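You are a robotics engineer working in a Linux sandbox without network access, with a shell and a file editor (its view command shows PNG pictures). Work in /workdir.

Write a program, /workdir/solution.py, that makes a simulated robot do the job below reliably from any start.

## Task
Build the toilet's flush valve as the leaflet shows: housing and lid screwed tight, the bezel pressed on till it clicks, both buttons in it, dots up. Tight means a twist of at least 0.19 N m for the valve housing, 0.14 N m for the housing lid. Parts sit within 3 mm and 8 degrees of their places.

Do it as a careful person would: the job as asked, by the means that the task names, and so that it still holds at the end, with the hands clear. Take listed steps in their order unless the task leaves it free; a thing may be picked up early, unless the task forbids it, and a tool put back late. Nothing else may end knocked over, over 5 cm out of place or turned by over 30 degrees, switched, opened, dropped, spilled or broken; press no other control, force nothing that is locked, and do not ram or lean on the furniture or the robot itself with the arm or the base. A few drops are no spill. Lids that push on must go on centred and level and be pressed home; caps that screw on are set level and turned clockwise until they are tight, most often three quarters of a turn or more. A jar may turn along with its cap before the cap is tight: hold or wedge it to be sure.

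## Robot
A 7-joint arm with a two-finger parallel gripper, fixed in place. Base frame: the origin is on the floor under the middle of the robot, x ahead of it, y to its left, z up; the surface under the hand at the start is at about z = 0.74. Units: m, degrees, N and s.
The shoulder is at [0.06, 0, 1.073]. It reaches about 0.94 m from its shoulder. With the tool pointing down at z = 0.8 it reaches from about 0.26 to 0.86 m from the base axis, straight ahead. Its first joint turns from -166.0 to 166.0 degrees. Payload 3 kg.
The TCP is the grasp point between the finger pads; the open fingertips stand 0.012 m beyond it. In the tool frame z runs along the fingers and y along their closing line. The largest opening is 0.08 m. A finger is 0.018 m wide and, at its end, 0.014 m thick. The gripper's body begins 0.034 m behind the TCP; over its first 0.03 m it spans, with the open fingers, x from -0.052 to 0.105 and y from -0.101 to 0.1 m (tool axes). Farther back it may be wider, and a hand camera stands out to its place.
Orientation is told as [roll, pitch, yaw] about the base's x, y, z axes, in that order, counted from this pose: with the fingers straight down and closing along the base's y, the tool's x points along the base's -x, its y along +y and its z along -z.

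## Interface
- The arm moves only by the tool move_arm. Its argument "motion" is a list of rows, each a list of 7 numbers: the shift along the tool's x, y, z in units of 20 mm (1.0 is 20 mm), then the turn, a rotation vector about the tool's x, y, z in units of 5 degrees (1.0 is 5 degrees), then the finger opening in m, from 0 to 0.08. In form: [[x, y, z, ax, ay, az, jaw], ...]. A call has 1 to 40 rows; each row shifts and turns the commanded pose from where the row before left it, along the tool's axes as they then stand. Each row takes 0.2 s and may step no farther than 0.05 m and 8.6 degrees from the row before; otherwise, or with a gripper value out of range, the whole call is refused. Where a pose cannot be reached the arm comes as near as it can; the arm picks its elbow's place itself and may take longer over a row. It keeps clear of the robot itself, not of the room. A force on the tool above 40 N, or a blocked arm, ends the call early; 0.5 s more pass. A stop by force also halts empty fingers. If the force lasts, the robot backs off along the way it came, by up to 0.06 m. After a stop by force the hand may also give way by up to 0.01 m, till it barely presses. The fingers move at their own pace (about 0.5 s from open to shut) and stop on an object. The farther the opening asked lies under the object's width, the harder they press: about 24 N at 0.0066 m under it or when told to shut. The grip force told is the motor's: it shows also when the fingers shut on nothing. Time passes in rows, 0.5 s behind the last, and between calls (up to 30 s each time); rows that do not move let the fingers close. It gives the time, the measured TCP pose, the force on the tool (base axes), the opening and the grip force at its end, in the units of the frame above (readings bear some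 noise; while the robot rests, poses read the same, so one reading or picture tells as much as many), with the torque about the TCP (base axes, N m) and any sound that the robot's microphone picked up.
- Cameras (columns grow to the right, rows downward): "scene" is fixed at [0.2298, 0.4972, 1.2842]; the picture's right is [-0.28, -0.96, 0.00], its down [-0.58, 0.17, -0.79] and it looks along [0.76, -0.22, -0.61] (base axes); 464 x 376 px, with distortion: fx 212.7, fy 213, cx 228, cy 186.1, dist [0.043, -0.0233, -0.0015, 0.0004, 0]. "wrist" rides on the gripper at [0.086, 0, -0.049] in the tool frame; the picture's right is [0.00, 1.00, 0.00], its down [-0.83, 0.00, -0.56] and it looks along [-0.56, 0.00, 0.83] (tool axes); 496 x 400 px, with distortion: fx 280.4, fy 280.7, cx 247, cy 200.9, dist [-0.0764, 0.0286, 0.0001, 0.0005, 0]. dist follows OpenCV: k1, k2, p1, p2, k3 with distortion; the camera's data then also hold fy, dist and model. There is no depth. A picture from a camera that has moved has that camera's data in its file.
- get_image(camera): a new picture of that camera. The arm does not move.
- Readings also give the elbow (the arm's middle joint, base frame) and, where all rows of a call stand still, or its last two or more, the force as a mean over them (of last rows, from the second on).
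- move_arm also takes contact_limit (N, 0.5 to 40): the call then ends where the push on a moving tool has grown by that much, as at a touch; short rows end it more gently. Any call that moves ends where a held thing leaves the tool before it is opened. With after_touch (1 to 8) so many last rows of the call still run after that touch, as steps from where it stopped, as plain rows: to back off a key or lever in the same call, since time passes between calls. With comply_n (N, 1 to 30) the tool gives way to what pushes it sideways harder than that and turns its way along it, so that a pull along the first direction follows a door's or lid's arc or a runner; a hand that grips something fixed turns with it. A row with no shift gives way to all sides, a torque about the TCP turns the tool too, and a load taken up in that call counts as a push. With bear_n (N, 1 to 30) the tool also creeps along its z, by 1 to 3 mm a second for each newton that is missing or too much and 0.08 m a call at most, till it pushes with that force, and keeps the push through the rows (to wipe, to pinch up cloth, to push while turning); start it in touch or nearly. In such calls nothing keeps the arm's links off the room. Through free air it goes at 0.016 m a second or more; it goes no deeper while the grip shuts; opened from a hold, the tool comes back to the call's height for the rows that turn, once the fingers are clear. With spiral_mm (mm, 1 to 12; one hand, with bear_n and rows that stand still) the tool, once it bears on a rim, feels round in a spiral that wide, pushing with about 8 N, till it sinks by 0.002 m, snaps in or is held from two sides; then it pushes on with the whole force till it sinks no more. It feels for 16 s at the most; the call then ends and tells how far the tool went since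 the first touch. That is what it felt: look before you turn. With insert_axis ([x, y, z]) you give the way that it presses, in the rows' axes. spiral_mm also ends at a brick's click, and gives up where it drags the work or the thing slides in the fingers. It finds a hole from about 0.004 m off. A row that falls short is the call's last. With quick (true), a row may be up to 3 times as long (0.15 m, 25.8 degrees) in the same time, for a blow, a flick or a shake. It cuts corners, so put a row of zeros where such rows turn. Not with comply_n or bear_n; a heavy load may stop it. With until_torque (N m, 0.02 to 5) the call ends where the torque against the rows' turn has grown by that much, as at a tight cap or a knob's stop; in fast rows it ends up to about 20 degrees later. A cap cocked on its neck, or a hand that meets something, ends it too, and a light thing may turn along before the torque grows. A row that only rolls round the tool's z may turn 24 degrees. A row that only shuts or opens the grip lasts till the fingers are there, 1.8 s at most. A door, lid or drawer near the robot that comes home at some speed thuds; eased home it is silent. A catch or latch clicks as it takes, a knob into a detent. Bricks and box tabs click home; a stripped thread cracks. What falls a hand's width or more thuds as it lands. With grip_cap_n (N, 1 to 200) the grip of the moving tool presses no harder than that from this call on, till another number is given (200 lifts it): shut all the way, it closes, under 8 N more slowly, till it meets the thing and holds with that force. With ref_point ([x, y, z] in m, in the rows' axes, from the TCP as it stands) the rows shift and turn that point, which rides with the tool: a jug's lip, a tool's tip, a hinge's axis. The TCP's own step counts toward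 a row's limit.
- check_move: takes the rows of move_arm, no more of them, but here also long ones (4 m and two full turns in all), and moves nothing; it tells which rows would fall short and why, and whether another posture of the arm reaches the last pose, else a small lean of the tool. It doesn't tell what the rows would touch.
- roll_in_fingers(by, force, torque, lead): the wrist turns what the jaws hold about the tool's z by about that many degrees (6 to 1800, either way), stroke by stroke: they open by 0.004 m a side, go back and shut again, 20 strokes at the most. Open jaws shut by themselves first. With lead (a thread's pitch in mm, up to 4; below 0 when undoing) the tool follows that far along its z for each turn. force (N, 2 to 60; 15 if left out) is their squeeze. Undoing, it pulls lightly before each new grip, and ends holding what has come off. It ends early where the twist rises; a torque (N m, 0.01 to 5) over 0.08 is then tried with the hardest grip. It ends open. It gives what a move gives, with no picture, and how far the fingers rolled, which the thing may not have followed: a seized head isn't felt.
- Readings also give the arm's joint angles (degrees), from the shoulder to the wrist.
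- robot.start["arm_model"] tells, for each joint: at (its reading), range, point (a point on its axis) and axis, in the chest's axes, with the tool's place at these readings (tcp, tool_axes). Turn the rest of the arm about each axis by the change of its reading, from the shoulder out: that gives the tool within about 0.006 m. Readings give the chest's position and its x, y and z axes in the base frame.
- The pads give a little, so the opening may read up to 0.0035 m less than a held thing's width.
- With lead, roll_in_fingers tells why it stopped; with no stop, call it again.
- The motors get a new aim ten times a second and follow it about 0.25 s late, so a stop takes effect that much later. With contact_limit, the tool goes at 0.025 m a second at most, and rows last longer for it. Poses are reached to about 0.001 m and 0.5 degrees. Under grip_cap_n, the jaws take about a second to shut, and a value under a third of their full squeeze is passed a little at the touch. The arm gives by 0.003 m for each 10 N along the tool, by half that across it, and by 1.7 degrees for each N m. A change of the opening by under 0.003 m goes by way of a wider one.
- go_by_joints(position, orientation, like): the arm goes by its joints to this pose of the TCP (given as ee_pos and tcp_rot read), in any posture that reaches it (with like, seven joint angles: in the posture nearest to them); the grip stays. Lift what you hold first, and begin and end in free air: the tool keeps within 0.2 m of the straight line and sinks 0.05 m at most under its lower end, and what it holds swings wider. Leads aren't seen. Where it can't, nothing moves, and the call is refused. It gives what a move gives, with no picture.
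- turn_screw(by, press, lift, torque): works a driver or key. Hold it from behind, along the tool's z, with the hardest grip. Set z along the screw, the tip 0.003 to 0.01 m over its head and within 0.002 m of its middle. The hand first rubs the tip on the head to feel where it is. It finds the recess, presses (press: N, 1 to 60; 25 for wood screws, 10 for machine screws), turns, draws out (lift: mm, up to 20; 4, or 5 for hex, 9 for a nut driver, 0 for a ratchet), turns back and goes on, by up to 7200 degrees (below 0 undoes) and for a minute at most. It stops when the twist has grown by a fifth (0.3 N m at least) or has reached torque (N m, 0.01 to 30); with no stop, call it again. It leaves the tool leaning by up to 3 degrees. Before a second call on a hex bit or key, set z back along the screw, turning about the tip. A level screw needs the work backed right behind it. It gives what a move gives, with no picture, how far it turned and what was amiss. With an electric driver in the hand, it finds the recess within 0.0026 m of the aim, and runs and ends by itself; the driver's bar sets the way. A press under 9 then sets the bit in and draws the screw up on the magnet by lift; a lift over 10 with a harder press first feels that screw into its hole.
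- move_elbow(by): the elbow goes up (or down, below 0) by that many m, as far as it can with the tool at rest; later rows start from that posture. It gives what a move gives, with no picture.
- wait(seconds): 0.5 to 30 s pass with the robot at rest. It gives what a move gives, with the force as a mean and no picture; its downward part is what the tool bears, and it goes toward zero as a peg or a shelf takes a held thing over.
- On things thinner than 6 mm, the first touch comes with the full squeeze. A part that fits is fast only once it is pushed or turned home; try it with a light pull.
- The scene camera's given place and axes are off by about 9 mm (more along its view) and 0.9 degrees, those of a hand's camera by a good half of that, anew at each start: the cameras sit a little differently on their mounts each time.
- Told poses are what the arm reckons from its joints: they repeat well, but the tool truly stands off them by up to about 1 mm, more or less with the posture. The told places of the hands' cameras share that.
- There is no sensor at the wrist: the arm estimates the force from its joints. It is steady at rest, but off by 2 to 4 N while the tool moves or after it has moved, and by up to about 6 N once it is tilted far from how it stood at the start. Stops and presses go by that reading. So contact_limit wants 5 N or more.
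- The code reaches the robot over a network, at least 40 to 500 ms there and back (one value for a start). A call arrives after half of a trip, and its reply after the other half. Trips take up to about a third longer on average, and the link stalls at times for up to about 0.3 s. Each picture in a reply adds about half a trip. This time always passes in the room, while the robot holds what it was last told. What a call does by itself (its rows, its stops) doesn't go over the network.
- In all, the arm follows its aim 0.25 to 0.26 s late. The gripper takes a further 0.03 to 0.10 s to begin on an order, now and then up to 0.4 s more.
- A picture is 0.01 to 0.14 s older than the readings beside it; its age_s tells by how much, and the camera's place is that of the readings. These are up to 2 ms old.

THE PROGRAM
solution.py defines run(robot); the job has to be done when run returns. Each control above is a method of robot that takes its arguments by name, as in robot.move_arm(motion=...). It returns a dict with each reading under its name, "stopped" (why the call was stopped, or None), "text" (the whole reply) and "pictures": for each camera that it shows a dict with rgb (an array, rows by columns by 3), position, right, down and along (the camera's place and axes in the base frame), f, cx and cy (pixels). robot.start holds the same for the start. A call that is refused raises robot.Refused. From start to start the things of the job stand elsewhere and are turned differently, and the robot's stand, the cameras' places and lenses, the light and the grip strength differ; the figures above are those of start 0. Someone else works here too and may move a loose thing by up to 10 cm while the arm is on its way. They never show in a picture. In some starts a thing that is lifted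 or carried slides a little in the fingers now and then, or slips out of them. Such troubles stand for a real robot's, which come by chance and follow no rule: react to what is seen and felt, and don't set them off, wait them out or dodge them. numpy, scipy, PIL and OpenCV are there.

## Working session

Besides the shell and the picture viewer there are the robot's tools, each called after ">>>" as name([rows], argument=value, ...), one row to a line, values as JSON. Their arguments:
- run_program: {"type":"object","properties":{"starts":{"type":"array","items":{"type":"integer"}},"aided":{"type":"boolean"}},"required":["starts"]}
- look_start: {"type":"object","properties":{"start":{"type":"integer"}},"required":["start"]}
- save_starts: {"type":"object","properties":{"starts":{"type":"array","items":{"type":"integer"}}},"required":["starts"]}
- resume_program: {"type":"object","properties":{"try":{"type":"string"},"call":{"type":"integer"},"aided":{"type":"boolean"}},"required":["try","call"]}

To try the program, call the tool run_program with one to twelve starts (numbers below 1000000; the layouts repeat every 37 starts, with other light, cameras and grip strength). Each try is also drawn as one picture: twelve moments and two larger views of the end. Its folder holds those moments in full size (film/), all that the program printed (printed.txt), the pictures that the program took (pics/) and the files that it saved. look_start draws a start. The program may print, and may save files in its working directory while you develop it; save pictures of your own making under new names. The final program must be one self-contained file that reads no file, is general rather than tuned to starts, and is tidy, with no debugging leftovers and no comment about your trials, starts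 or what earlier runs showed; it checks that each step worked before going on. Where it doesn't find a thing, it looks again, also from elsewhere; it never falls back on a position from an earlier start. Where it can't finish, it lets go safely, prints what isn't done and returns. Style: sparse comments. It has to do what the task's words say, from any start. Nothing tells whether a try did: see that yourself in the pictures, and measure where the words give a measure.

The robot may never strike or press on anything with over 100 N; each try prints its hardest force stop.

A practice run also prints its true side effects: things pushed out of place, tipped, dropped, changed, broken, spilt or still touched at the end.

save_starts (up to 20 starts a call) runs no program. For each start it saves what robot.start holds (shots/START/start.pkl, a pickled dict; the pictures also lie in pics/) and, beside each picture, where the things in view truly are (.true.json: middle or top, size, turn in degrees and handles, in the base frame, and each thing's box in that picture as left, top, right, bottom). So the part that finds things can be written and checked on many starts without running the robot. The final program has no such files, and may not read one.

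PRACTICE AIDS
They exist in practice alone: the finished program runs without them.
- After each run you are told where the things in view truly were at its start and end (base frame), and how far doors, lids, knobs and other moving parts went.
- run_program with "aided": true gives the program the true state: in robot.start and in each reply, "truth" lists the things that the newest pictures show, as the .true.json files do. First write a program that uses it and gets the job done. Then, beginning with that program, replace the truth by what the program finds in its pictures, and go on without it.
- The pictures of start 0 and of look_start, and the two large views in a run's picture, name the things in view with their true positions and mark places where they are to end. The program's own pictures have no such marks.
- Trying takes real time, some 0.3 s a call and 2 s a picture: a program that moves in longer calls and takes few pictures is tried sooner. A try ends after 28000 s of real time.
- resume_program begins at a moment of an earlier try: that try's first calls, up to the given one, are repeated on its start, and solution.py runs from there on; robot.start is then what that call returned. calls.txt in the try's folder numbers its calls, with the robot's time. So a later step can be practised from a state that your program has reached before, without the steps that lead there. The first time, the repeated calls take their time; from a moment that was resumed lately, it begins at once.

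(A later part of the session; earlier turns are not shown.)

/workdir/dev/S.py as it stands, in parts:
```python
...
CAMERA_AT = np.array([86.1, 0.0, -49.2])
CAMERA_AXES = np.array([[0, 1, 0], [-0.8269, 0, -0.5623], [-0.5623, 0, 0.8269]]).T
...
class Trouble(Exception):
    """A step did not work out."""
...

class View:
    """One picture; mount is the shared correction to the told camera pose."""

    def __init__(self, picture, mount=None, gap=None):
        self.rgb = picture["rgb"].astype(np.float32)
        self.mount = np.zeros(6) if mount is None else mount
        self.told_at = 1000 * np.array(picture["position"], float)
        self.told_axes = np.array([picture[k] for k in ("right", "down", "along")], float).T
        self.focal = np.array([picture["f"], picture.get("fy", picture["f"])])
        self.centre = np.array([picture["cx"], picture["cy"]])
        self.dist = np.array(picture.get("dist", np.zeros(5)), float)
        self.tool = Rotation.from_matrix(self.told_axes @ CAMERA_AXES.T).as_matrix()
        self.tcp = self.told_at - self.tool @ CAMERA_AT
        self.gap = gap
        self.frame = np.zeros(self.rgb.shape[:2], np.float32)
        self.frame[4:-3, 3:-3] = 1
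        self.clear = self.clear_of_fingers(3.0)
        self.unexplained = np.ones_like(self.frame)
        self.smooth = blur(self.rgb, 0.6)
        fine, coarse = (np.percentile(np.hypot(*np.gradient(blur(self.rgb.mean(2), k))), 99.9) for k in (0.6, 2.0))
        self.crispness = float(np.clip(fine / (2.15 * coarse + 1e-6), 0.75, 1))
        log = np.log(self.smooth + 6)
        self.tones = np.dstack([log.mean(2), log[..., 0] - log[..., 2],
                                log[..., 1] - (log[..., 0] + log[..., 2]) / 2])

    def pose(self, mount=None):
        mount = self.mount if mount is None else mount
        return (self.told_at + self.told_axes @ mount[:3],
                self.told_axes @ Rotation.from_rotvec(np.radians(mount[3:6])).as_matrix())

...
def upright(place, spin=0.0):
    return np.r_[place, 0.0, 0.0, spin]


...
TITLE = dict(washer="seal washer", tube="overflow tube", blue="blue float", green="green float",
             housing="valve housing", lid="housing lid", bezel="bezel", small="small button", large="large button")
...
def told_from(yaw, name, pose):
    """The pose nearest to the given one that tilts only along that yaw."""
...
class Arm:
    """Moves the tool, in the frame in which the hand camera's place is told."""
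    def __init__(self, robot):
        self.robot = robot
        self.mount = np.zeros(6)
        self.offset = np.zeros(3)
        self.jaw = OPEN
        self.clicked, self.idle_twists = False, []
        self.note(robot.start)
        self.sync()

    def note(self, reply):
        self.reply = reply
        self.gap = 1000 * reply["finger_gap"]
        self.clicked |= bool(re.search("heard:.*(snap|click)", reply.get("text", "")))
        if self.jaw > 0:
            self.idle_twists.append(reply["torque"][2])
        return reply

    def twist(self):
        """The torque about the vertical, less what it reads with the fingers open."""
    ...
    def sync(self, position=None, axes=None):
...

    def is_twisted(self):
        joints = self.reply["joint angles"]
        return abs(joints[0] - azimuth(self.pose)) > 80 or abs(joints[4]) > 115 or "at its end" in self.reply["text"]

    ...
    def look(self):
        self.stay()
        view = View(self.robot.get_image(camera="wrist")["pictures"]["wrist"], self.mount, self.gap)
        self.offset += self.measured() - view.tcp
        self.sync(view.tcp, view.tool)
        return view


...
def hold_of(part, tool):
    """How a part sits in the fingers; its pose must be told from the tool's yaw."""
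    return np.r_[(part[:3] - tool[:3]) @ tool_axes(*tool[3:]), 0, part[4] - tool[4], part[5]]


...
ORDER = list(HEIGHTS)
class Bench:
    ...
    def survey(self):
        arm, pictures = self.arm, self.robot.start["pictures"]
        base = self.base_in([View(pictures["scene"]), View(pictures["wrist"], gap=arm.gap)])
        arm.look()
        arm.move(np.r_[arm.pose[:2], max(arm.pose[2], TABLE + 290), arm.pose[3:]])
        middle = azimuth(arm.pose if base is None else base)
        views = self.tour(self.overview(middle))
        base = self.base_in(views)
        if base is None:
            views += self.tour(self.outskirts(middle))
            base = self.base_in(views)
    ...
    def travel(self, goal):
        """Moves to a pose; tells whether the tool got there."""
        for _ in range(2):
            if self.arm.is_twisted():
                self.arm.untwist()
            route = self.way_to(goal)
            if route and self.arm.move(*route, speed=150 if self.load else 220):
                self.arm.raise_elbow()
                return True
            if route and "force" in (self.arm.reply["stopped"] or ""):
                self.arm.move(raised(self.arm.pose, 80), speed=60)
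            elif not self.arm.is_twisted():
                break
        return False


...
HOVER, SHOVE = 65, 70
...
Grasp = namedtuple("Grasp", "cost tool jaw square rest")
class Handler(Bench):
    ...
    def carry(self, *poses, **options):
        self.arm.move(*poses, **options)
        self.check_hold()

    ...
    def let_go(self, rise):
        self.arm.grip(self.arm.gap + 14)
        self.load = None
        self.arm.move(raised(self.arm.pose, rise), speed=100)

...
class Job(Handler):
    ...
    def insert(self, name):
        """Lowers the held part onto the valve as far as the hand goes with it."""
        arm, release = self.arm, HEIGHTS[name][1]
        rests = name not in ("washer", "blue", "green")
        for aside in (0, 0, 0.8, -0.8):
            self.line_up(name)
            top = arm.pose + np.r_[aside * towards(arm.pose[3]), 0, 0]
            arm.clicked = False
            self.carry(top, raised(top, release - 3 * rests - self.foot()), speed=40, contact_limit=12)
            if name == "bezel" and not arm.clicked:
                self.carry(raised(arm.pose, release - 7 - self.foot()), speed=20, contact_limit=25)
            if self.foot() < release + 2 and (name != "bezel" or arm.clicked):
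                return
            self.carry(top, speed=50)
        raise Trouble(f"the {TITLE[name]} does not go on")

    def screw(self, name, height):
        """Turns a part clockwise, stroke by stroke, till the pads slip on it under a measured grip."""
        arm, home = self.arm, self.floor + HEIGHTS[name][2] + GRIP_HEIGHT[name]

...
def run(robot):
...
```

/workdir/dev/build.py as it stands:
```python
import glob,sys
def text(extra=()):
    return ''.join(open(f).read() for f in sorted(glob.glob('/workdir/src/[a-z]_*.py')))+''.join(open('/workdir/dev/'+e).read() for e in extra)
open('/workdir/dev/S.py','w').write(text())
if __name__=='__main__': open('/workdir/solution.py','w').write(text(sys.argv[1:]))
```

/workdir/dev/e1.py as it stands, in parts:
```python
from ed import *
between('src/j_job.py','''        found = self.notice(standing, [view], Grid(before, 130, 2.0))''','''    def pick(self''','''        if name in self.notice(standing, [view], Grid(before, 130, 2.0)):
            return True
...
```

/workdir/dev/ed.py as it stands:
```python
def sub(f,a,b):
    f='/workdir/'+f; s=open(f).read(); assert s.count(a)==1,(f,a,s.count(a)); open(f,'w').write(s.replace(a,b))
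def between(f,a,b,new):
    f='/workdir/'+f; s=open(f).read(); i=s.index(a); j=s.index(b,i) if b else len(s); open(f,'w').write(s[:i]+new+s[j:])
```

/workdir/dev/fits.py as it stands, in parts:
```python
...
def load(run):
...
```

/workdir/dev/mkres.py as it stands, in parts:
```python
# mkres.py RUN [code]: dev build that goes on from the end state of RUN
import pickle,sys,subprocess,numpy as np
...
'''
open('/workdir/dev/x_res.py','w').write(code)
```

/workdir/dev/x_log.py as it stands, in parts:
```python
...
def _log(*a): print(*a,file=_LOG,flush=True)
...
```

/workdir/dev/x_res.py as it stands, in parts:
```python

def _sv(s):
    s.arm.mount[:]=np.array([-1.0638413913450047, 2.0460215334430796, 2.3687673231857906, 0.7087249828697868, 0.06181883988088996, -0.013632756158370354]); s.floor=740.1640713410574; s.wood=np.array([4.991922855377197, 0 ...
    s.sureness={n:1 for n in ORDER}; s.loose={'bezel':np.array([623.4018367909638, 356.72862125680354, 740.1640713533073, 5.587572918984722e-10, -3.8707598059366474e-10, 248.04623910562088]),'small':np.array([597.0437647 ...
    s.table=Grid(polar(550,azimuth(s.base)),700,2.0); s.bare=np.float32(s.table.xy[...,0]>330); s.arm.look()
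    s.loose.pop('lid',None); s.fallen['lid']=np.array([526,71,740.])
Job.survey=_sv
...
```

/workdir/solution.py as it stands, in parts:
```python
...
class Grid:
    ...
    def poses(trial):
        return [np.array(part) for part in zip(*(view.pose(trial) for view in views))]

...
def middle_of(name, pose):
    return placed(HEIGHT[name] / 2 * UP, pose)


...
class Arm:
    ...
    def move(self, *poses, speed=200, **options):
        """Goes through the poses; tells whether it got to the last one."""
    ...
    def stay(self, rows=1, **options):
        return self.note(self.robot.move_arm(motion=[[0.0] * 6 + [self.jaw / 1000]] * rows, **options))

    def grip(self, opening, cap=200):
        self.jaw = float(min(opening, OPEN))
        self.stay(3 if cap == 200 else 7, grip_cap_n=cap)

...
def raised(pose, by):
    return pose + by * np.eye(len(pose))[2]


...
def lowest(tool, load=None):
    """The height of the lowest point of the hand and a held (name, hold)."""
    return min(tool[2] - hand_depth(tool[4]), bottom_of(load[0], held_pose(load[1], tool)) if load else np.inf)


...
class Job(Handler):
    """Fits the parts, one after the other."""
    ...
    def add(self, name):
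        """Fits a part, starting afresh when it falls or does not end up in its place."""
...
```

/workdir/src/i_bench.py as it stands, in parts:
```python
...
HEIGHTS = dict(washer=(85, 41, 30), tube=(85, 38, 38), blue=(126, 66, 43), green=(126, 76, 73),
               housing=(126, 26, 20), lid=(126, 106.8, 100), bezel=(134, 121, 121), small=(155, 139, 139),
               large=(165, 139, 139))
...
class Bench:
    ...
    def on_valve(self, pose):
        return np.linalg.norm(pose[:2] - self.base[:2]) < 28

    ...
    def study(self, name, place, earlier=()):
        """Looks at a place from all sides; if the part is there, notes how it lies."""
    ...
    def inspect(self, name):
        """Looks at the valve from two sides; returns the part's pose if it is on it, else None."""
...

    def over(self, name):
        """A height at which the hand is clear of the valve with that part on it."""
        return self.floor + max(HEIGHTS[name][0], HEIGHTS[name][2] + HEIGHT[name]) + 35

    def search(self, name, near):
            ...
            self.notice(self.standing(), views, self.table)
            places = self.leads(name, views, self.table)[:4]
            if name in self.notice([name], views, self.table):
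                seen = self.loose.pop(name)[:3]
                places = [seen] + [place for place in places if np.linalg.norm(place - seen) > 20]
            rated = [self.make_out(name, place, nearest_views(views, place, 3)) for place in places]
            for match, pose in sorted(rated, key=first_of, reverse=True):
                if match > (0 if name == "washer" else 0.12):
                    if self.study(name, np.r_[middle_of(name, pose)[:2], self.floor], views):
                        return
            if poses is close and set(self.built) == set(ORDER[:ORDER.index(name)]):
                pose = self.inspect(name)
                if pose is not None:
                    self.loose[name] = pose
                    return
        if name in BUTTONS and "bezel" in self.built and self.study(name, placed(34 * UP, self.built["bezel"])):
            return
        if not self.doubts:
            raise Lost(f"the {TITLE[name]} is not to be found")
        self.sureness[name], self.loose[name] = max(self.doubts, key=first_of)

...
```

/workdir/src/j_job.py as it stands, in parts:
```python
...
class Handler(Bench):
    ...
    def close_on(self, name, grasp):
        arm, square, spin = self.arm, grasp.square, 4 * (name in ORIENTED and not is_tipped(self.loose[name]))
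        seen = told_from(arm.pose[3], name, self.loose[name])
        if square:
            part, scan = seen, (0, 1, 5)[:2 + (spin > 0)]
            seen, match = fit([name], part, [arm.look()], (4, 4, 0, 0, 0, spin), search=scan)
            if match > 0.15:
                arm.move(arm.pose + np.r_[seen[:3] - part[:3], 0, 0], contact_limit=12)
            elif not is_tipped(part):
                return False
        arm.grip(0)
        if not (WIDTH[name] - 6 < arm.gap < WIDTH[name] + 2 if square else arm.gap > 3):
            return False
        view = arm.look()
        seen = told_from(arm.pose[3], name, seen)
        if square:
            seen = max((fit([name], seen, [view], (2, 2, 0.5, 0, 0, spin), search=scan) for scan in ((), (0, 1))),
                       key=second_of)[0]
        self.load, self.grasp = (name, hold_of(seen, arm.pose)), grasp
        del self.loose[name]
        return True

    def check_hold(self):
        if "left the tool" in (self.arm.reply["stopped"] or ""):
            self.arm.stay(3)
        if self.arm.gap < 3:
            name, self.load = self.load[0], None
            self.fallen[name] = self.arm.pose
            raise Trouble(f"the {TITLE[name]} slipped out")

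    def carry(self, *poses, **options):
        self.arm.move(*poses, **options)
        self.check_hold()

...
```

```bash
cd /workdir/dev; cat > /tmp/t.py <<'EOF'
import sys; sys.path.insert(0,'/workdir/dev')
from ed import *
sub('src/b_view.py','''class View:
    """One picture; mount is the shared correction to the told camera pose."""

    def __init__(self, picture, mount=None, gap=None):''','''def told_pose(picture):
    return 1000 * np.array(picture["position"], float), np.array([picture[k] for k in ("right", "down", "along")]).T


class View:
    """One picture; camera is its told pose on the tool, and mount the shared correction to that."""

    def __init__(self, picture, camera=(CAMERA_AT, CAMERA_AXES), mount=None, gap=None):''')
sub('src/b_view.py','''        self.told_at = 1000 * np.array(picture["position"], float)
        self.told_axes = np.array([picture[k] for k in ("right", "down", "along")], float).T
''','''        self.told_at, self.told_axes = told_pose(picture)
''')
sub('src/b_view.py','self.told_axes @ CAMERA_AXES.T','self.told_axes @ camera[1].T')
sub('src/b_view.py','self.tool @ CAMERA_AT','self.tool @ camera[0]')
sub('src/g_arm.py','''        self.sync()

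    def note(''','''        self.sync()
        self.camera = self.camera_on_tool()

    def camera_on_tool(self):
        """The hand camera's told place and axes; the usual ones stand in where only noise sets them apart."""
        at, axes = told_pose(self.reply["pictures"]["wrist"])
        at, axes = (at - self.pose[:3]) @ self.axes, self.axes.T @ axes
        return (CAMERA_AT if np.linalg.norm(at - CAMERA_AT) < 1.3 else at,
                CAMERA_AXES if np.abs(axes - CAMERA_AXES).max() < 0.008 else axes)

    def note(''')
sub('src/g_arm.py','["wrist"], self.mount, self.gap)','["wrist"], self.camera, self.mount, self.gap)')
sub('src/i_bench.py','View(pictures["wrist"], gap=arm.gap)','View(pictures["wrist"], arm.camera, gap=arm.gap)')
sub('src/k_run.py','''            self.carry(top, speed=50)
        raise''','''            self.carry(top, speed=50)
            if arm.is_blocked():
                self.fallen[name] = self.base
                self.let_go(HOVER)
                raise Trouble(f"the {TITLE[name]} jammed on the valve")
        raise''')
sub('src/g_arm.py','''    def is_twisted(self):''','''    def is_blocked(self):
        return "force" in (self.reply["stopped"] or "")

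    def is_twisted(self):''')
sub('src/i_bench.py','''if route and "force" in (self.arm.reply["stopped"] or ""):''','''if route and self.arm.is_blocked():''')
EOF
python3 /tmp/t.py; python3 build.py x_log.py; grep -n "View(" S.py x_*.py | cut -c1-150; cat > /tmp/c.py <<'EOF'
import sys; sys.path.insert(0,'/workdir/dev')
from S import *
import pickle,glob,types
for d in sorted(glob.glob('/workdir/shots/*/start.pkl')):
    a=Arm(types.SimpleNamespace(start=pickle.load(open(d,'rb'))))
    if a.camera[0] is not CAMERA_AT or a.camera[1] is not CAMERA_AXES: print(d,a.camera[0]-CAMERA_AT,a.camera[1] is CAMERA_AXES)
EOF
python3 /tmp/c.py; awk 'length>120{print FILENAME": "FNR": "length}' ../src/*.py
python3 - <<'EOF'
import re
s=open('/workdir/dev/mkres.py').read()
import subprocess
code="""s.built={}; s.loose={n:upright(np.r_[x,y,s.floor],w) for n,x,y,w in [('tube',648,-154,0),('blue',566,176,0),('green',573,-135,0),('large',495,-90,0),('small',711,144,93),('housing',523,291,0),('lid',731,2,0),('bezel',692,246,-65)]}; s.arm.jaw=0; s.arm.camera=(CAMERA_AT,CAMERA_AXES); s.arm.look(); s.load=('washer',hold_of(told_from(s.arm.pose[3],'washer',upright(np.r_[s.base[:2],s.floor+95])),s.arm.pose)); s.grasp=Grasp(0,s.arm.pose,59,True,(0,0,0)); s.line_up=lambda n:s.__dict__.pop('line_up')"""
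code+="""
    try: s.insert('washer')
    except Trouble as e: print('test:',e)
    if s.load: print('test: went on'); s.let_go(65); s.fallen['washer']=s.base
    ORDER[2:]=[]"""
subprocess.run(['python3','mkres.py','041_start2017',code])
t=open('/workdir/dev/x_res.py').read()
t=t.replace("def _sv(s):","Arm.camera_on_tool=lambda s:(CAMERA_AT,CAMERA_AXES)\ndef _sv(s):").replace("; s.arm.look()\n","; s.arm.jaw=0\n",1)
open('/workdir/dev/x_res.py','w').write(t)
EOF
python3 build.py x_log.py x_res.py; python3 -m py_compile ../solution.py && echo ok
```

```text
S.py:825:        view = View(self.robot.get_image(camera="wrist")["pictures"]["wrist"], self.camera, self.mount, self.gap)
S.py:1049:        base = self.base_in([View(pictures["scene"]), View(pictures["wrist"], arm.camera, gap=arm.gap)])
x_survey.py:4:    c=max(base_candidates(View(P['scene']))+base_candidates(View(P['wrist'],gap=80)),key=lambda k:k[0])[1]
/workdir/shots/2017/start.pkl [-3.80099801  0.64363976  4.5       ] True
ok
```

>>> resume_program(try="040_start2017", call=111)

```text
start 2017: the program ran to its end; ended at 357 s after 54 calls; force stops 1, the hardest at 40 N; side effects: none; picture: runs/043_start2017/film.png
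truly, at the start (base frame, m): seal washer middle [0.666, 0.353, 0.744], turned 160.0 degrees; overflow tube middle [0.648, -0.154, 0.784], turned 10.0 degrees; blue float middle [0.566, 0.176, 0.755], turned 41.0 degrees; green float middle [0.573, -0.135, 0.75], turned -115.0 degrees; large flush button middle [0.75, -0.076, 0.753], turned -100.0 degrees; small flush button middle [0.711, 0.144, 0.753], turned 93.0 degrees; valve housing middle [0.523, 0.291, 0.786], turned 79.0 degrees; housing lid middle [0.731, 0.002, 0.757], turned -54.0 degrees; button bezel middle [0.73, 0.484, 0.757], turned -66.0 degrees
truly, at the end (base frame, m): seal washer middle [0.6, 0.051, 0.774], turned 163.0 degrees; overflow tube middle [0.648, -0.154, 0.784], turned 10.0 degrees; blue float middle [0.566, 0.176, 0.755], turned 41.0 degrees; green float middle [0.573, -0.135, 0.75], turned -115.0 degrees; large flush button middle [0.495, -0.09, 0.753], turned -100.0 degrees; small flush button middle [0.711, 0.144, 0.753], turned 93.0 degrees; valve housing middle [0.523, 0.291, 0.786], turned 79.0 degrees; housing lid middle [0.731, 0.002, 0.757], turned -54.0 degrees; button bezel middle [0.692, 0.246, 0.757], turned -65.0 degrees
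test: the seal washer jammed on the valve
Stopped: the seal washer is out of reach. Not fitted: seal washer, overflow tube.
```

```bash
cd /workdir/runs; cat 043_start2017/log.txt | grep -v "fit@slid" | sed -e "s/{'grip_cap_n': /{/; s/{'contact_limit': /{c/; s/  */ /g" | grep -v "^ #.*mv.*gap 80" | cut -c1-200 | head -50
```

```text
> insert washer 
 #3 t=196 mv8 {c12} [597.8 47.9 809.6] [-0. 0. 60.] F [ 1. 1. -3.] Tz 0.14 gap 10.0 20.7 stopped in row 8: the held thing left the tool; the commanded pose is now the measured one
 #5 t=198 mv5 [597.8 47.8 810.1] [ 0. 1. 60.] F [ 2. 2. -7.] Tz 0.27 gap 10.0 21.1 stopped in row 3: the force on the tool passed its limit at 40 N (the readings are from after the stop); the commande
 #6 t=201 stay {200} [597.8 47.8 810.1] [-0. 1. 60.] F [-1. -1. -0.] Tz 0.24 gap 24.0 0.0 
 #7 t=202 mv4 [596.4 47.4 875.1] [ 0. 1. 60.] F [-0. -0. 0.] Tz 0.06 gap 24.0 0.1 
!! trouble the seal washer jammed on the valve
> add washer 
> tidy_up 
 #8 t=204 stay {200} [596.3 47.9 875.5] [-0. 1. 60.] F [ 0. -0. 0.] Tz 0.09 gap 80.0 0.1 
> search washer 
 noticed tube[ 648.4 -153.1 0. ] blue[566.6 177.6 0. ] green[ 573.5 -134.2 0. ] large[495.7 -88.5 260.5] small[711.2 145.3 92.7] housing[522.9 291.6 0. ] lid[731.8 3.3 0. ] bezel[692.2 246. 303.3]
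 leads [600. 55.]
 noticed
 made out q=0.06 [602. 48. 761.] [260. 90. -0.]
> study washer 
 #28 t=246 move_elbow {'by': 0.3} [592. 108.7 903.4] [ -0. -5. -85.] F [2. 1. 1.] Tz 0.07 gap 80.0 0.1 out of reach, approached as far as the arm can: row 1
 leads [601. 54.]
 made out q=0.17 [599. 49. 769.] [48. 14. -0.]
 made out q=0.15 [602. 50. 769.] [138. 15. -0.]
 studied washer True (array([598.5, 49.2, 768.6]), array([48., 14., -0.])) truth []
> put_on washer 
 grasp 0 [ 648. -153. 813. 15. 0.] True [ 0. 0. -15.]
> pick washer 
> shove washer 
> pick washer {'any_way': True}
> shove washer 
> search washer 
 noticed tube[ 648.5 -153.5 0. ] blue[566.7 177.3 0. ] green[ 573.6 -134.6 0. ] large[495.5 -88.8 260.4] small[711.8 145.2 94.7] housing[523. 291.3 0. ] lid[732.1 3.2 0. ] bezel[692.2 245.7 303.2]
 leads [600. 55.]
 noticed
 made out q=0.06 [601. 56. 756.] [225. 14. -0.]
> study washer 
 #41 t=308 move_elbow {'by': 0.3} [662.2 62.6 904.4] [ 0. -5. -174.] F [ 1. -2. 1.] Tz 0.25 gap 80.0 0.0 out of reach, approached as far as the arm can: row 1
 #51 t=322 move_elbow {'by': 0.3} [590.6 116.6 904. ] [ 0. -5. -84.] F [2. 0. 0.] Tz -0.09 gap 80.0 0.0 out of reach, approached as far as the arm can: row 1
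 leads [601. 52.]
 made out q=0.17 [599. 49. 768.] [45. 13. -0.]
 made out q=0.15 [603. 54. 762.] [191. 29. -0.]
 studied washer True (array([598.5, 49.2, 768.3]), array([45., 13., -0.])) truth []
> pick washer 
> shove washer 
> pick washer {'any_way': True}
> shove washer 
!! trouble the seal washer is out of reach
> withdraw 
end cpu 214.439487768
```

```bash
cd /workdir/dev; cat > /tmp/t.py <<'EOF'
import sys; sys.path.insert(0,'/workdir/dev')
from ed import *
between('src/j_job.py','    def check_hold(self):','    def carry(','''    def check_hold(self):
        """Raises if the fingers have shut on nothing, or on the valve instead of the part."""
        arm, name = self.arm, self.load[0]
        if "left the tool" in (arm.reply["stopped"] or ""):
            arm.stay(3)
        astride = self.on_valve(arm.pose) and lowest(arm.pose) < self.floor + HEIGHTS[name][0]
        if arm.gap < (self.grasp.jaw - 6 if astride else 3):
            self.load, self.fallen[name] = None, arm.pose
            raise Trouble(f"the {TITLE[name]} slipped out")

''')
sub('src/j_job.py','(name, hold_of(seen, arm.pose)), grasp\n','(name, hold_of(seen, arm.pose)), grasp._replace(jaw=arm.gap)\n')
sub('src/i_bench.py','''                    if self.study(name, np.r_[middle_of(name, pose)[:2], self.floor], views):
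                        return
            if poses is close and set(self.built) == set(ORDER[:ORDER.index(name)]):
                pose = self.inspect(name)
                if pose is not None:
                    self.loose[name] = pose
                    return
''','''                    place = np.r_[middle_of(name, pose)[:2], self.floor]
                    if self.on_valve(place) and self.shows_on_valve(name) or self.study(name, place, views):
                        return
            if poses is close and self.shows_on_valve(name):
                return
''')
sub('src/i_bench.py','''    def over(self, name):''','''    def shows_on_valve(self, name):
        """Notes a part that is due and has come to sit on the valve by itself."""
        pose = self.inspect(name) if set(self.built) == set(ORDER[:ORDER.index(name)]) else None
        if pose is not None:
            self.loose[name] = pose
        return pose is not None

    def over(self, name):''')
EOF
python3 /tmp/t.py; grep -n "grasp.jaw" ../src/*.py | cut -c1-140; sed -i 's/Grasp(0,s.arm.pose,59,/Grasp(0,s.arm.pose,s.arm.gap,/' x_res.py; python3 build.py x_log.py x_res.py; python3 -m py_compile ../solution.py && echo ok; awk 'length>120{print FILENAME": "FNR": "length}' ../src/*.py
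```

```text
../src/j_job.py:105:            room = min(clearance(raised(tool, by), grasp.jaw, points, self.floor) for by in (0, HOVER / 2, HOVER))
../src/j_job.py:139:            arm.grip(grasp.jaw)
../src/j_job.py:160:            arm.grip(grasp.jaw)
../src/j_job.py:196:        if arm.gap < (self.grasp.jaw - 6 if astride else 3):
ok
```

>>> resume_program(try="040_start2017", call=111)

```text
start 2017: the program ran to its end; ended at 282 s after 60 calls; force stops 0; side effects: none; picture: runs/044_start2017/film.png
truly, at the start (base frame, m): seal washer middle [0.666, 0.353, 0.744], turned 160.0 degrees; overflow tube middle [0.648, -0.154, 0.784], turned 10.0 degrees; blue float middle [0.566, 0.176, 0.755], turned 41.0 degrees; green float middle [0.573, -0.135, 0.75], turned -115.0 degrees; large flush button middle [0.75, -0.076, 0.753], turned -100.0 degrees; small flush button middle [0.711, 0.144, 0.753], turned 93.0 degrees; valve housing middle [0.523, 0.291, 0.786], turned 79.0 degrees; housing lid middle [0.731, 0.002, 0.757], turned -54.0 degrees; button bezel middle [0.73, 0.484, 0.757], turned -66.0 degrees
truly, at the end (base frame, m): seal washer middle [0.599, 0.05, 0.774], turned 166.0 degrees; overflow tube middle [0.6, 0.05, 0.822], turned 10.0 degrees; blue float middle [0.566, 0.176, 0.755], turned 41.0 degrees; green float middle [0.573, -0.135, 0.75], turned -115.0 degrees; large flush button middle [0.495, -0.09, 0.753], turned -100.0 degrees; small flush button middle [0.711, 0.144, 0.753], turned 93.0 degrees; valve housing middle [0.523, 0.291, 0.786], turned 79.0 degrees; housing lid middle [0.731, 0.002, 0.757], turned -54.0 degrees; button bezel middle [0.692, 0.246, 0.757], turned -65.0 degrees
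test: went on
The valve is built.
```

```bash
cd /workdir/runs; cat 044_start2017/log.txt | grep -v "fit@slid" | sed -e "s/{'grip_cap_n': /{/; s/{'contact_limit': /{c/; s/  */ /g" | grep -v "^ #.*mv.*gap 80" | cut -c1-170 | head -20; cd ../dev; sed -i "s/try: s.insert('washer')/try: s.grasp=s.grasp._replace(jaw=41); s.check_hold()/" x_res.py; python3 build.py x_log.py x_res.py
```

```text
> insert washer 
 #3 t=196 mv8 {c12} [597.8 47.3 799.6] [-0. 0. 60.] F [ 1. -0. -0.] Tz 0.36 gap 40.8 21.2 
 #4 t=198 stay {200} [597.8 47.3 799.5] [-0. 0. 60.] F [ 0. -1. -1.] Tz 0.34 gap 54.8 0.1 
 #5 t=199 mv4 [597.6 47.2 864.5] [-0. 0. 60.] F [-2. 0. 1.] Tz 0.25 gap 54.8 0.2 
> add washer 
> tidy_up 
 #6 t=200 stay {200} [597.7 47.2 864.7] [-0. 0. 60.] F [-2. 0. 1.] Tz 0.23 gap 79.8 0.1 
> search washer 
 #7 t=204 mv13 [ 579. 47.6 1038.2] [-0. 22. 5.] F [-1. -1. 2.] Tz 0.01 gap 79.8 0.0 
 #10 t=208 mv14 [ 600.3 31.6 1038. ] [-0. 22. 96.] F [-0. -1. -0.] Tz 0.19 gap 79.8 0.1 
 #13 t=212 mv14 [ 618.6 52.1 1038.9] [ 0. 22. -175.] F [ 0. -1. 1.] Tz 0.21 gap 79.8 0.1 
 noticed tube[ 648.3 -153.2 0. ] blue[566.5 177.6 0. ] green[ 573.4 -134.3 0. ] large[495.6 -88.5 260.1] small[711.5 145.4 93.6] housing[522.9 291.4 0. ] lid[732. 3.1 0. 
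 leads [599. 55.]
 noticed
 made out q=0.05 [602. 53. 773.] [319. 90. 0.]
> inspect washer 
 #16 t=227 mv8 [600.9 51.2 865.7] [ -0. 0. -175.] F [ 0. -0. 2.] Tz 0.11 gap 79.8 0.0 
 #19 t=232 mv15 [602.8 51.2 863.7] [ 0. -0. 85.] F [-1. -0. 1.] Tz 0.17 gap 79.8 0.0 
 fit@inspect #21 ['washer'] d [-0.82 -0.25 0.29 0. -0. 0. ] q=0.52
> put_on washer 
```

>>> resume_program(try="040_start2017", call=112)

```text
start 2017: the program ran to its end; ended at 464 s after 165 calls; force stops 0; side effects: none; picture: runs/045_start2017/film.png
truly, at the start (base frame, m): seal washer middle [0.666, 0.353, 0.744], turned 160.0 degrees; overflow tube middle [0.648, -0.154, 0.784], turned 10.0 degrees; blue float middle [0.566, 0.176, 0.755], turned 41.0 degrees; green float middle [0.573, -0.135, 0.75], turned -115.0 degrees; large flush button middle [0.75, -0.076, 0.753], turned -100.0 degrees; small flush button middle [0.711, 0.144, 0.753], turned 93.0 degrees; valve housing middle [0.523, 0.291, 0.786], turned 79.0 degrees; housing lid middle [0.731, 0.002, 0.757], turned -54.0 degrees; button bezel middle [0.73, 0.484, 0.757], turned -66.0 degrees
truly, at the end (base frame, m): seal washer middle [0.6, 0.05, 0.774], turned 163.0 degrees; overflow tube middle [0.6, 0.05, 0.822], turned 17.0 degrees; blue float middle [0.566, 0.176, 0.755], turned 41.0 degrees; green float middle [0.573, -0.135, 0.75], turned -115.0 degrees; large flush button middle [0.495, -0.09, 0.753], turned -100.0 degrees; small flush button middle [0.711, 0.144, 0.753], turned 93.0 degrees; valve housing middle [0.523, 0.291, 0.786], turned 79.0 degrees; housing lid middle [0.731, 0.002, 0.757], turned -54.0 degrees; button bezel middle [0.692, 0.246, 0.757], turned -65.0 degrees
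test: went on
Setback: the overflow tube does not sit fast in its place.
Setback: the overflow tube slipped out.
The valve is built.
```

```bash
cd /workdir/runs; cat 045_start2017/log.txt | grep -v "fit@slid\|fit@look\|fit@line\|noticed" | sed -e "s/{'grip_cap_n': /{/; s/{'contact_limit': /{c/; s/  */ /g" | grep -v "^ #.*mv.*gap \(80\|79\)" | cut -c1-150 | awk 'NR<=6 || /insert tube/{p=1} NR==7{p=0} p' | head -56
```

```text
 #3 t=198 stay {200} [597.6 46.7 800. ] [ 0. 0. 60.] F [ 1. -0. 1.] Tz 0.14 gap 54.8 0.0 
 #4 t=199 mv4 [597.6 47.2 864.4] [ 0. 0. 60.] F [-2. 0. 1.] Tz 0.27 gap 54.8 0.1 
> add washer 
> tidy_up 
 #5 t=200 stay {200} [597.7 47. 864.3] [-0. 0. 60.] F [-2. -1. 0.] Tz 0.23 gap 79.8 0.0 
> search washer 
> insert tube 
 #43 t=261 mv2 {c12} [ 643.1 -153.5 852.2] [-0. 0. 15.] F [1. 1. 2.] Tz -0.07 gap 20.5 20.9 
 #44 t=262 stay {200} [ 643.1 -153.4 852.2] [-0. 0. 15.] F [1. 1. 2.] Tz -0.05 gap 34.5 0.0 
 #45 t=264 mv3 [ 643.2 -153.5 905.3] [-0. 0. 15.] F [ 2. -2. 0.] Tz -0.02 gap 34.5 0.2 
> inspect tube 
 #46 t=266 mv7 [595.9 50.4 904.6] [-0. -0. 15.] F [ 2. -1. 1.] Tz 0.09 gap 34.5 0.0 
 #49 t=270 mv15 [596.3 49.6 905.7] [ 0. -0. 116.] F [ 0. -0. -0.] Tz 0.1 gap 34.5 0.1 
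 fit@inspect #51 ['tube'] d [ 0.29 0.04 -2.63 -0. -0. -0. ] q=0.10
 fit@inspect #51 ['tube'] d [ 0.24 -0.21 -2. -0. 0. -0. ] q=0.08
 fit@inspect #51 ['tube'] d [ 0.26 -0.41 -8.23 0. -0. 0. ] q=0.09
> tidy_up 
 #52 t=273 stay {200} [596.3 49.6 905.6] [ 0. -0. 115.] F [ 1. -1. -1.] Tz 0.1 gap 80.0 0.0 
> search tube 
 leads [ 670. -207.] [332. 316.] [402. 394.] [439. 370.] [333. 288.]
 made out q=0.72 [ 676. -217. 755.] [299. 97. 0.]
> study tube 
 #66 t=304 move_elbow {'by': 0.3} [ 658.2 -276.5 903.2] [ 0. -5. 71.] F [-0. -1. 1.] Tz 0.2 gap 80.0 0.1 out of reach, approached as far as the arm ca
 #73 t=315 move_elbow {'by': 0.3} [ 692. -158.1 902.9] [ -0. -5. -109.] F [0. 2. 0.] Tz 0.06 gap 80.0 0.1 out of reach, approached as far as the arm c
 leads [ 670. -210.]
 made out q=0.58 [ 676. -217. 755.] [299. 97. 0.]
 made out q=0.58 [ 676. -217. 755.] [299. 97. 0.]
 studied tube True (array([ 675.5, -217. , 754.9]), array([299., 97., 0.])) truth []
> put_on tube 
> pick tube 
> pick tube {'any_way': True}
 grasp 5 [ 689. -242. 757. 119. -32.] True [ 0. 0. -180.]
 #76 t=323 stay {200} [ 692. -158. 902.8] [ -0. -5. -109.] F [1. 1. 0.] Tz 0.02 gap 37.0 0.1 
 #77 t=330 mv32 [ 690.5 -239. 827.4] [ -0. -32. 119.] F [ 1. -1. 2.] Tz 0.31 gap 37.0 0.1 
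 #78 t=331 move_elbow {'by': 0.3} [ 690.2 -239.1 827.3] [ 0. -32. 119.] F [-0. 1. 2.] Tz 0.21 gap 37.0 0.2 out of reach, approached as far as the arm 
 fit@see_again #80 ['tube'] d [-0.47 0.58 0. 0.25 0. -0. ] q=0.45
 #81 t=333 mv1 [ 691. -246.1 814.1] [ 0. -32. 119.] F [-0. 1. 1.] Tz 0.3 gap 37.0 0.1 
 #82 t=336 mv2 {c12} [ 691.5 -247. 759.3] [ 0. -32. 119.] F [1. 1. 2.] Tz 0.41 gap 37.0 0.1 
 fit@close_on #84 ['tube'] d [ 0.68 -0.23 0. -0. 0. -0. ] q=0.32
 #85 t=338 mv1 {c12} [ 692.2 -247.9 759.6] [ 0. -32. 119.] F [2. 3. 3.] Tz 0.33 gap 37.0 0.1 
 #86 t=339 stay {200} [ 692.2 -247.5 759.4] [ -0. -32. 119.] F [2. 2. 3.] Tz 0.24 gap 20.3 21.3 
 fit@close_on #88 ['tube'] d [-0.02 -0.36 0.74 -0. 0. -0. ] q=0.56
 fit@close_on #88 ['tube'] d [-0.01 -0.38 0.74 -0. 0. -0. ] q=0.55
 #89 t=341 mv3 [ 692.3 -246.7 789.2] [ 0. -32. 119.] F [1. 0. 1.] Tz 0.09 gap 20.3 21.0 
> tidy_up 
> set_down 
 grasp 0 [ 692. -228. 813. 10. 0.] True [ 0. 0. -110.]
 #90 t=344 mv17 [ 693.8 -239.7 835.7] [ 0. -4. 108.] F [2. 3. 2.] Tz 0.11 gap 0.0 16.7 stopped in row 8: the held thing left the tool; the commanded p
!! trouble the overflow tube slipped out
> tidy_up 
 #92 t=346 stay {200} [ 692.4 -243. 834.8] [ 0. -4. 107.] F [-1. 0. 1.] Tz 0.28 gap 79.5 0.0 
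> search tube 
 leads [ 673. -221.] [ 453. -308.] [645. -21.]
 made out q=0.66 [ 675. -224. 755.] [301. 97. 0.]
 made out q=0.06 [ 459. -313. 755.] [92. 97. 0.]
 made out q=0.13 [630. -21. 755.] [178. 97. 0.]
```

```bash
cd /workdir/dev; cat > x_drop3.py <<'EOF'

_dropped=set(); _carry=Job.carry
def _c3(s,*poses,**k):
    name=s.load[0]
    if _sys._getframe(1).f_code.co_name=='insert' and len(poses)==2 and name not in _dropped:
        _dropped.add(name); share=np.random.default_rng(int(s.base[0]*100)+len(_dropped)).uniform(0.55,0.9)
        s.arm.move(poses[0],poses[0]+share*(poses[1]-poses[0]),**k); s.arm.grip(s.arm.gap+12); _log('** dropped',name,round(share,2))
        s.arm.move(raised(s.arm.pose,2)); s.arm.grip(0); _log('   gap',s.arm.gap); s.check_hold()
    return _carry(s,*poses,**k)
Job.carry=_c3
EOF
python3 build.py x_log.py x_drop3.py; python3 -m py_compile ../solution.py && echo ok
```

```text
ok
```

>>> run_program(starts=[2017,140,141,142])

```text
start 2017: the program ran to its end; ended at 1109 s after 692 calls; force stops 0; side effects: none; picture: runs/046_start2017/film.png
truly, at the start (base frame, m): seal washer middle [0.666, 0.353, 0.744], turned 160.0 degrees; overflow tube middle [0.648, -0.154, 0.784], turned 10.0 degrees; blue float middle [0.566, 0.176, 0.755], turned 41.0 degrees; green float middle [0.573, -0.135, 0.75], turned -115.0 degrees; large flush button middle [0.75, -0.076, 0.753], turned -100.0 degrees; small flush button middle [0.711, 0.144, 0.753], turned 93.0 degrees; valve housing middle [0.523, 0.291, 0.786], turned 79.0 degrees; housing lid middle [0.731, 0.002, 0.757], turned -54.0 degrees; button bezel middle [0.73, 0.484, 0.757], turned -66.0 degrees
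truly, at the end (base frame, m): seal washer middle [0.6, 0.051, 0.774], turned 159.0 degrees; blue float middle [0.6, 0.051, 0.798], turned 41.0 degrees; green float middle [0.6, 0.051, 0.823], turned -114.0 degrees; large flush button middle [0.6, 0.041, 0.892], turned -91.0 degrees; small flush button middle [0.6, 0.066, 0.892], turned -90.0 degrees; valve housing middle [0.6, 0.05, 0.806], turned -104.0 degrees; housing lid middle [0.6, 0.05, 0.857], turned -54.0 degrees; button bezel middle [0.6, 0.05, 0.878], turned -91.0 degrees
Setback: the seal washer slipped out.
Setback: the blue float slipped out.
Setback: the green float slipped out.
Setback: the valve housing slipped out.
The valve housing is tight at 0.44 N m.
The housing lid is tight at 0.52 N m.
Setback: the large button slipped out.
The valve is built.

start 140: the program ran to its end; ended at 1242 s after 652 calls; force stops 0; side effects: none; picture: runs/046_start140/film.png
truly, at the start (base frame, m): seal washer middle [0.489, 0.055, 0.744], turned 104.0 degrees; overflow tube middle [0.436, 0.238, 0.784], turned -22.0 degrees; blue float middle [0.474, 0.385, 0.755], turned -152.0 degrees; green float middle [0.7, -0.035, 0.75], turned 89.0 degrees; large flush button middle [0.626, -0.025, 0.753], turned 65.0 degrees; small flush button middle [0.704, 0.608, 0.753], turned 179.0 degrees; valve housing middle [0.678, 0.478, 0.786], turned -168.0 degrees; housing lid middle [0.463, -0.078, 0.757], turned -82.0 degrees; button bezel middle [0.683, 0.307, 0.757], turned 134.0 degrees
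truly, at the end (base frame, m): seal washer middle [0.6, 0.15, 0.774], turned 102.0 degrees; blue float middle [0.599, 0.15, 0.798], turned -149.0 degrees; green float middle [0.6, 0.15, 0.823], turned 88.0 degrees; large flush button middle [0.626, -0.025, 0.753], turned 65.0 degrees; small flush button middle [0.819, 0.711, 0.748], turned -3.0 degrees; valve housing middle [0.6, 0.15, 0.806], turned 9.0 degrees; housing lid middle [0.6, 0.15, 0.857], turned -80.0 degrees; button bezel middle [0.6, 0.15, 0.878], turned -90.0 degrees
Setback: the seal washer slipped out.
Setback: the blue float slipped out.
Setback: the green float slipped out.
Setback: the valve housing slipped out.
Setback: the small button slipped out.
The valve housing is tight at 0.57 N m.
The housing lid is tight at 0.58 N m.
Stopped: the small button is out of reach. Not fitted: small button, large button.

start 141: the program ran to its end; ended at 889 s after 615 calls; force stops 0; side effects: none; picture: runs/046_start141/film.png
truly, at the start (base frame, m): seal washer middle [0.655, -0.138, 0.744], turned -67.0 degrees; overflow tube middle [0.737, -0.352, 0.784], turned 178.0 degrees; blue float middle [0.714, -0.056, 0.755], turned 178.0 degrees; green float middle [0.407, -0.369, 0.75], turned -87.0 degrees; large flush button middle [0.347, -0.563, 0.753], turned -175.0 degrees; small flush button middle [0.851, -0.358, 0.753], turned 8.0 degrees; valve housing middle [0.553, -0.243, 0.786], turned 55.0 degrees; housing lid middle [0.637, -0.517, 0.757], turned -71.0 degrees; button bezel middle [0.846, -0.173, 0.757], turned -114.0 degrees
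truly, at the end (base frame, m): seal washer middle [0.6, -0.389, 0.774], turned -85.0 degrees; blue float middle [0.601, -0.389, 0.798], turned 177.0 degrees; green float middle [0.6, -0.39, 0.823], turned -88.0 degrees; large flush button middle [0.593, -0.396, 0.892], turned -135.0 degrees; small flush button middle [0.611, -0.378, 0.892], turned -135.0 degrees; valve housing middle [0.601, -0.389, 0.806], turned -125.0 degrees; housing lid middle [0.601, -0.389, 0.857], turned -70.0 degrees; button bezel middle [0.601, -0.389, 0.878], turned -136.0 degrees
Setback: the seal washer slipped out.
Setback: the blue float slipped out.
Setback: the green float slipped out.
Setback: the valve housing slipped out.
The valve housing is tight at 0.36 N m.
The housing lid is tight at 0.31 N m.
Setback: the small button slipped out.
Setback: the large button slipped out.
The valve is built.

start 142: the program ran to its end; ended at 973 s after 576 calls; force stops 1, the hardest at 40 N; side effects: none; picture: runs/046_start142/film.png
truly, at the start (base frame, m): seal washer middle [0.772, 0.329, 0.744], turned 146.0 degrees; overflow tube middle [0.699, 0.171, 0.784], turned 164.0 degrees; blue float middle [0.561, 0.341, 0.755], turned 47.0 degrees; green float middle [0.642, 0.064, 0.75], turned 18.0 degrees; large flush button middle [0.555, 0.073, 0.753], turned -63.0 degrees; small flush button middle [0.701, 0.285, 0.753], turned 145.0 degrees; valve housing middle [0.455, 0.176, 0.786], turned 13.0 degrees; housing lid middle [0.457, 0.053, 0.757], turned 126.0 degrees; button bezel middle [0.582, 0.467, 0.757], turned -12.0 degrees
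truly, at the end (base frame, m): seal washer middle [0.6, 0.2, 0.774], turned 156.0 degrees; blue float middle [0.6, 0.2, 0.798], turned 48.0 degrees; green float middle [0.6, 0.199, 0.823], turned 16.0 degrees; large flush button middle [0.6, 0.191, 0.892], turned -91.0 degrees; small flush button middle [0.601, 0.215, 0.892], turned -92.0 degrees; valve housing middle [0.6, 0.2, 0.806], turned -159.0 degrees; housing lid middle [0.6, 0.2, 0.857], turned 124.0 degrees; button bezel middle [0.6, 0.2, 0.878], turned -90.0 degrees
Setback: the seal washer slipped out.
Setback: the blue float slipped out.
Setback: the green float slipped out.
The valve housing is tight at 0.50 N m.
The housing lid is tight at 0.52 N m.
Setback: the small button slipped out.
Setback: the large button slipped out.
The valve is built.
```

```bash
cd /workdir/runs; c(){ sed -e "s/{'grip_cap_n': /{/; s/{'contact_limit': /{c/; s/  */ /g" | cut -c1-165; }; grep -v "fit@\|noticed" 046_start142/log.txt | grep -B7 -A4 "passed its limit" | c; echo ....; grep -v "fit@\|noticed" 046_start140/log.txt | grep -B12 "trouble the small button slipped" | c; grep "studied small" 046_start140/log.txt | head -2 | c
```

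```text
 #281 t=479 mv1 [601.4 200.3 956.6] [ 0. -0. 55.] F [ 0. -0. 0.] Tz -0.02 gap 54.5 40.8 
 #282 t=484 mv14 {c12} [601.1 199.9 856.3] [ 0. -0. 55.] F [ 0. -0. -2.] Tz 0.08 gap 54.5 40.6 
 #283 t=486 stay {200} [601.1 200. 856.4] [ 0. -0. 55.] F [-0. -0. -1.] Tz 0.05 gap 66.4 0.0 
** dropped housing 0.88
 #284 t=487 mv1 [601.2 199.9 857.8] [ 0. -0. 55.] F [-0. -0. -1.] Tz 0.1 gap 66.4 0.1 
 #285 t=488 stay {200} [600.6 200.7 857.9] [ 0. -0. 55.] F [-0. -0. -1.] Tz -0.02 gap 54.0 43.1 
 gap 54.0
 #286 t=489 mv28 {c12} [600.7 200.5 859.9] [ 0. -0. 55.] F [-1. -1. -0.] Tz 0.0 gap 49.7 43.4 stopped in row 2: the force on the tool passed its limit at 40 N (the r
 #287 t=492 mv10 [600.7 200.7 956.8] [ 0. -0. 55.] F [-0. 0. -1.] Tz 0.07 gap 49.4 42.9 
 #288 t=494 mv3 [599.8 200.6 980.7] [ 0. -0. 55.] F [ 0. 1. -1.] Tz 0.03 gap 49.4 43.3 
 #291 t=497 mv2 [601.1 200.6 969.8] [-0. 0. 56.] F [ 0. 2. -0.] Tz 0.04 gap 49.4 43.3 
 #294 t=499 mv1 [601.9 201.3 968.5] [-0. 1. 55.] F [ 0. 0. -1.] Tz 0.02 gap 49.4 42.5 
....
> pick small {'any_way': True}
 grasp 48 [705. 608. 759. 219. 45.] False [360 0 0]
 #303 t=492 stay {200} [599.7 149.7 902.6] [ 0. -0. 26.] F [-2. 1. -0.] Tz -0.11 gap 51.1 0.0 
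 #304 t=499 mv28 [704.6 608.1 824.9] [ 0. 45. -141.] F [ 0. 1. -2.] Tz 0.07 gap 51.1 0.1 
 #307 t=501 mv1 [704.2 607.5 813.9] [ 0. 45. -141.] F [-1. 2. -1.] Tz -0.29 gap 51.1 0.1 
 #308 t=504 mv2 {c12} [704.4 608.1 758.9] [ 0. 45. -141.] F [ 0. 2. -0.] Tz -0.14 gap 51.1 0.0 
 #309 t=506 stay {200} [704.2 608.1 758.4] [ 0. 45. -141.] F [-0. 2. -0.] Tz -0.19 gap 29.4 37.7 
 #312 t=508 mv2 [703.6 607.5 776.6] [ 0. 45. -141.] F [-0. 2. -3.] Tz -0.12 gap 29.4 37.5 
> tidy_up 
> set_down 
 grasp 0 [586. 455. 770. 161. 0.] True [ 0. 0. 360.]
 #313 t=511 mv20 [665.7 561.4 945.8] [ -1. 45. -160.] F [ 0. 0. -2.] Tz -0.12 gap 0.0 26.3 heard: thud | stopped in row 10: the held thing left the tool; the command
!! trouble the small button slipped out
 studied small True (array([633. , 165.3, 751. ]), array([ 41., 190., 0.])) truth []
 studied small True (array([626.9, 151.6, 754.5]), array([281., 180., -0.])) truth []
```

```bash
cd /workdir/dev && python3 build.py; cd /workdir; wc -l solution.py; grep -c "_log\|pickle\|open(\|truth" solution.py; awk 'length>120' solution.py | wc -l; python3 -c "import ast;ast.parse(open('solution.py').read())"; grep -n "_log\|pickle\|open(\|truth" solution.py | head; ls
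```

```text
1789 solution.py
0
0
__pycache__
dev
pics
runs
shots
solution.py
src
src_v1
src_v2
src_v3
start0
view
```

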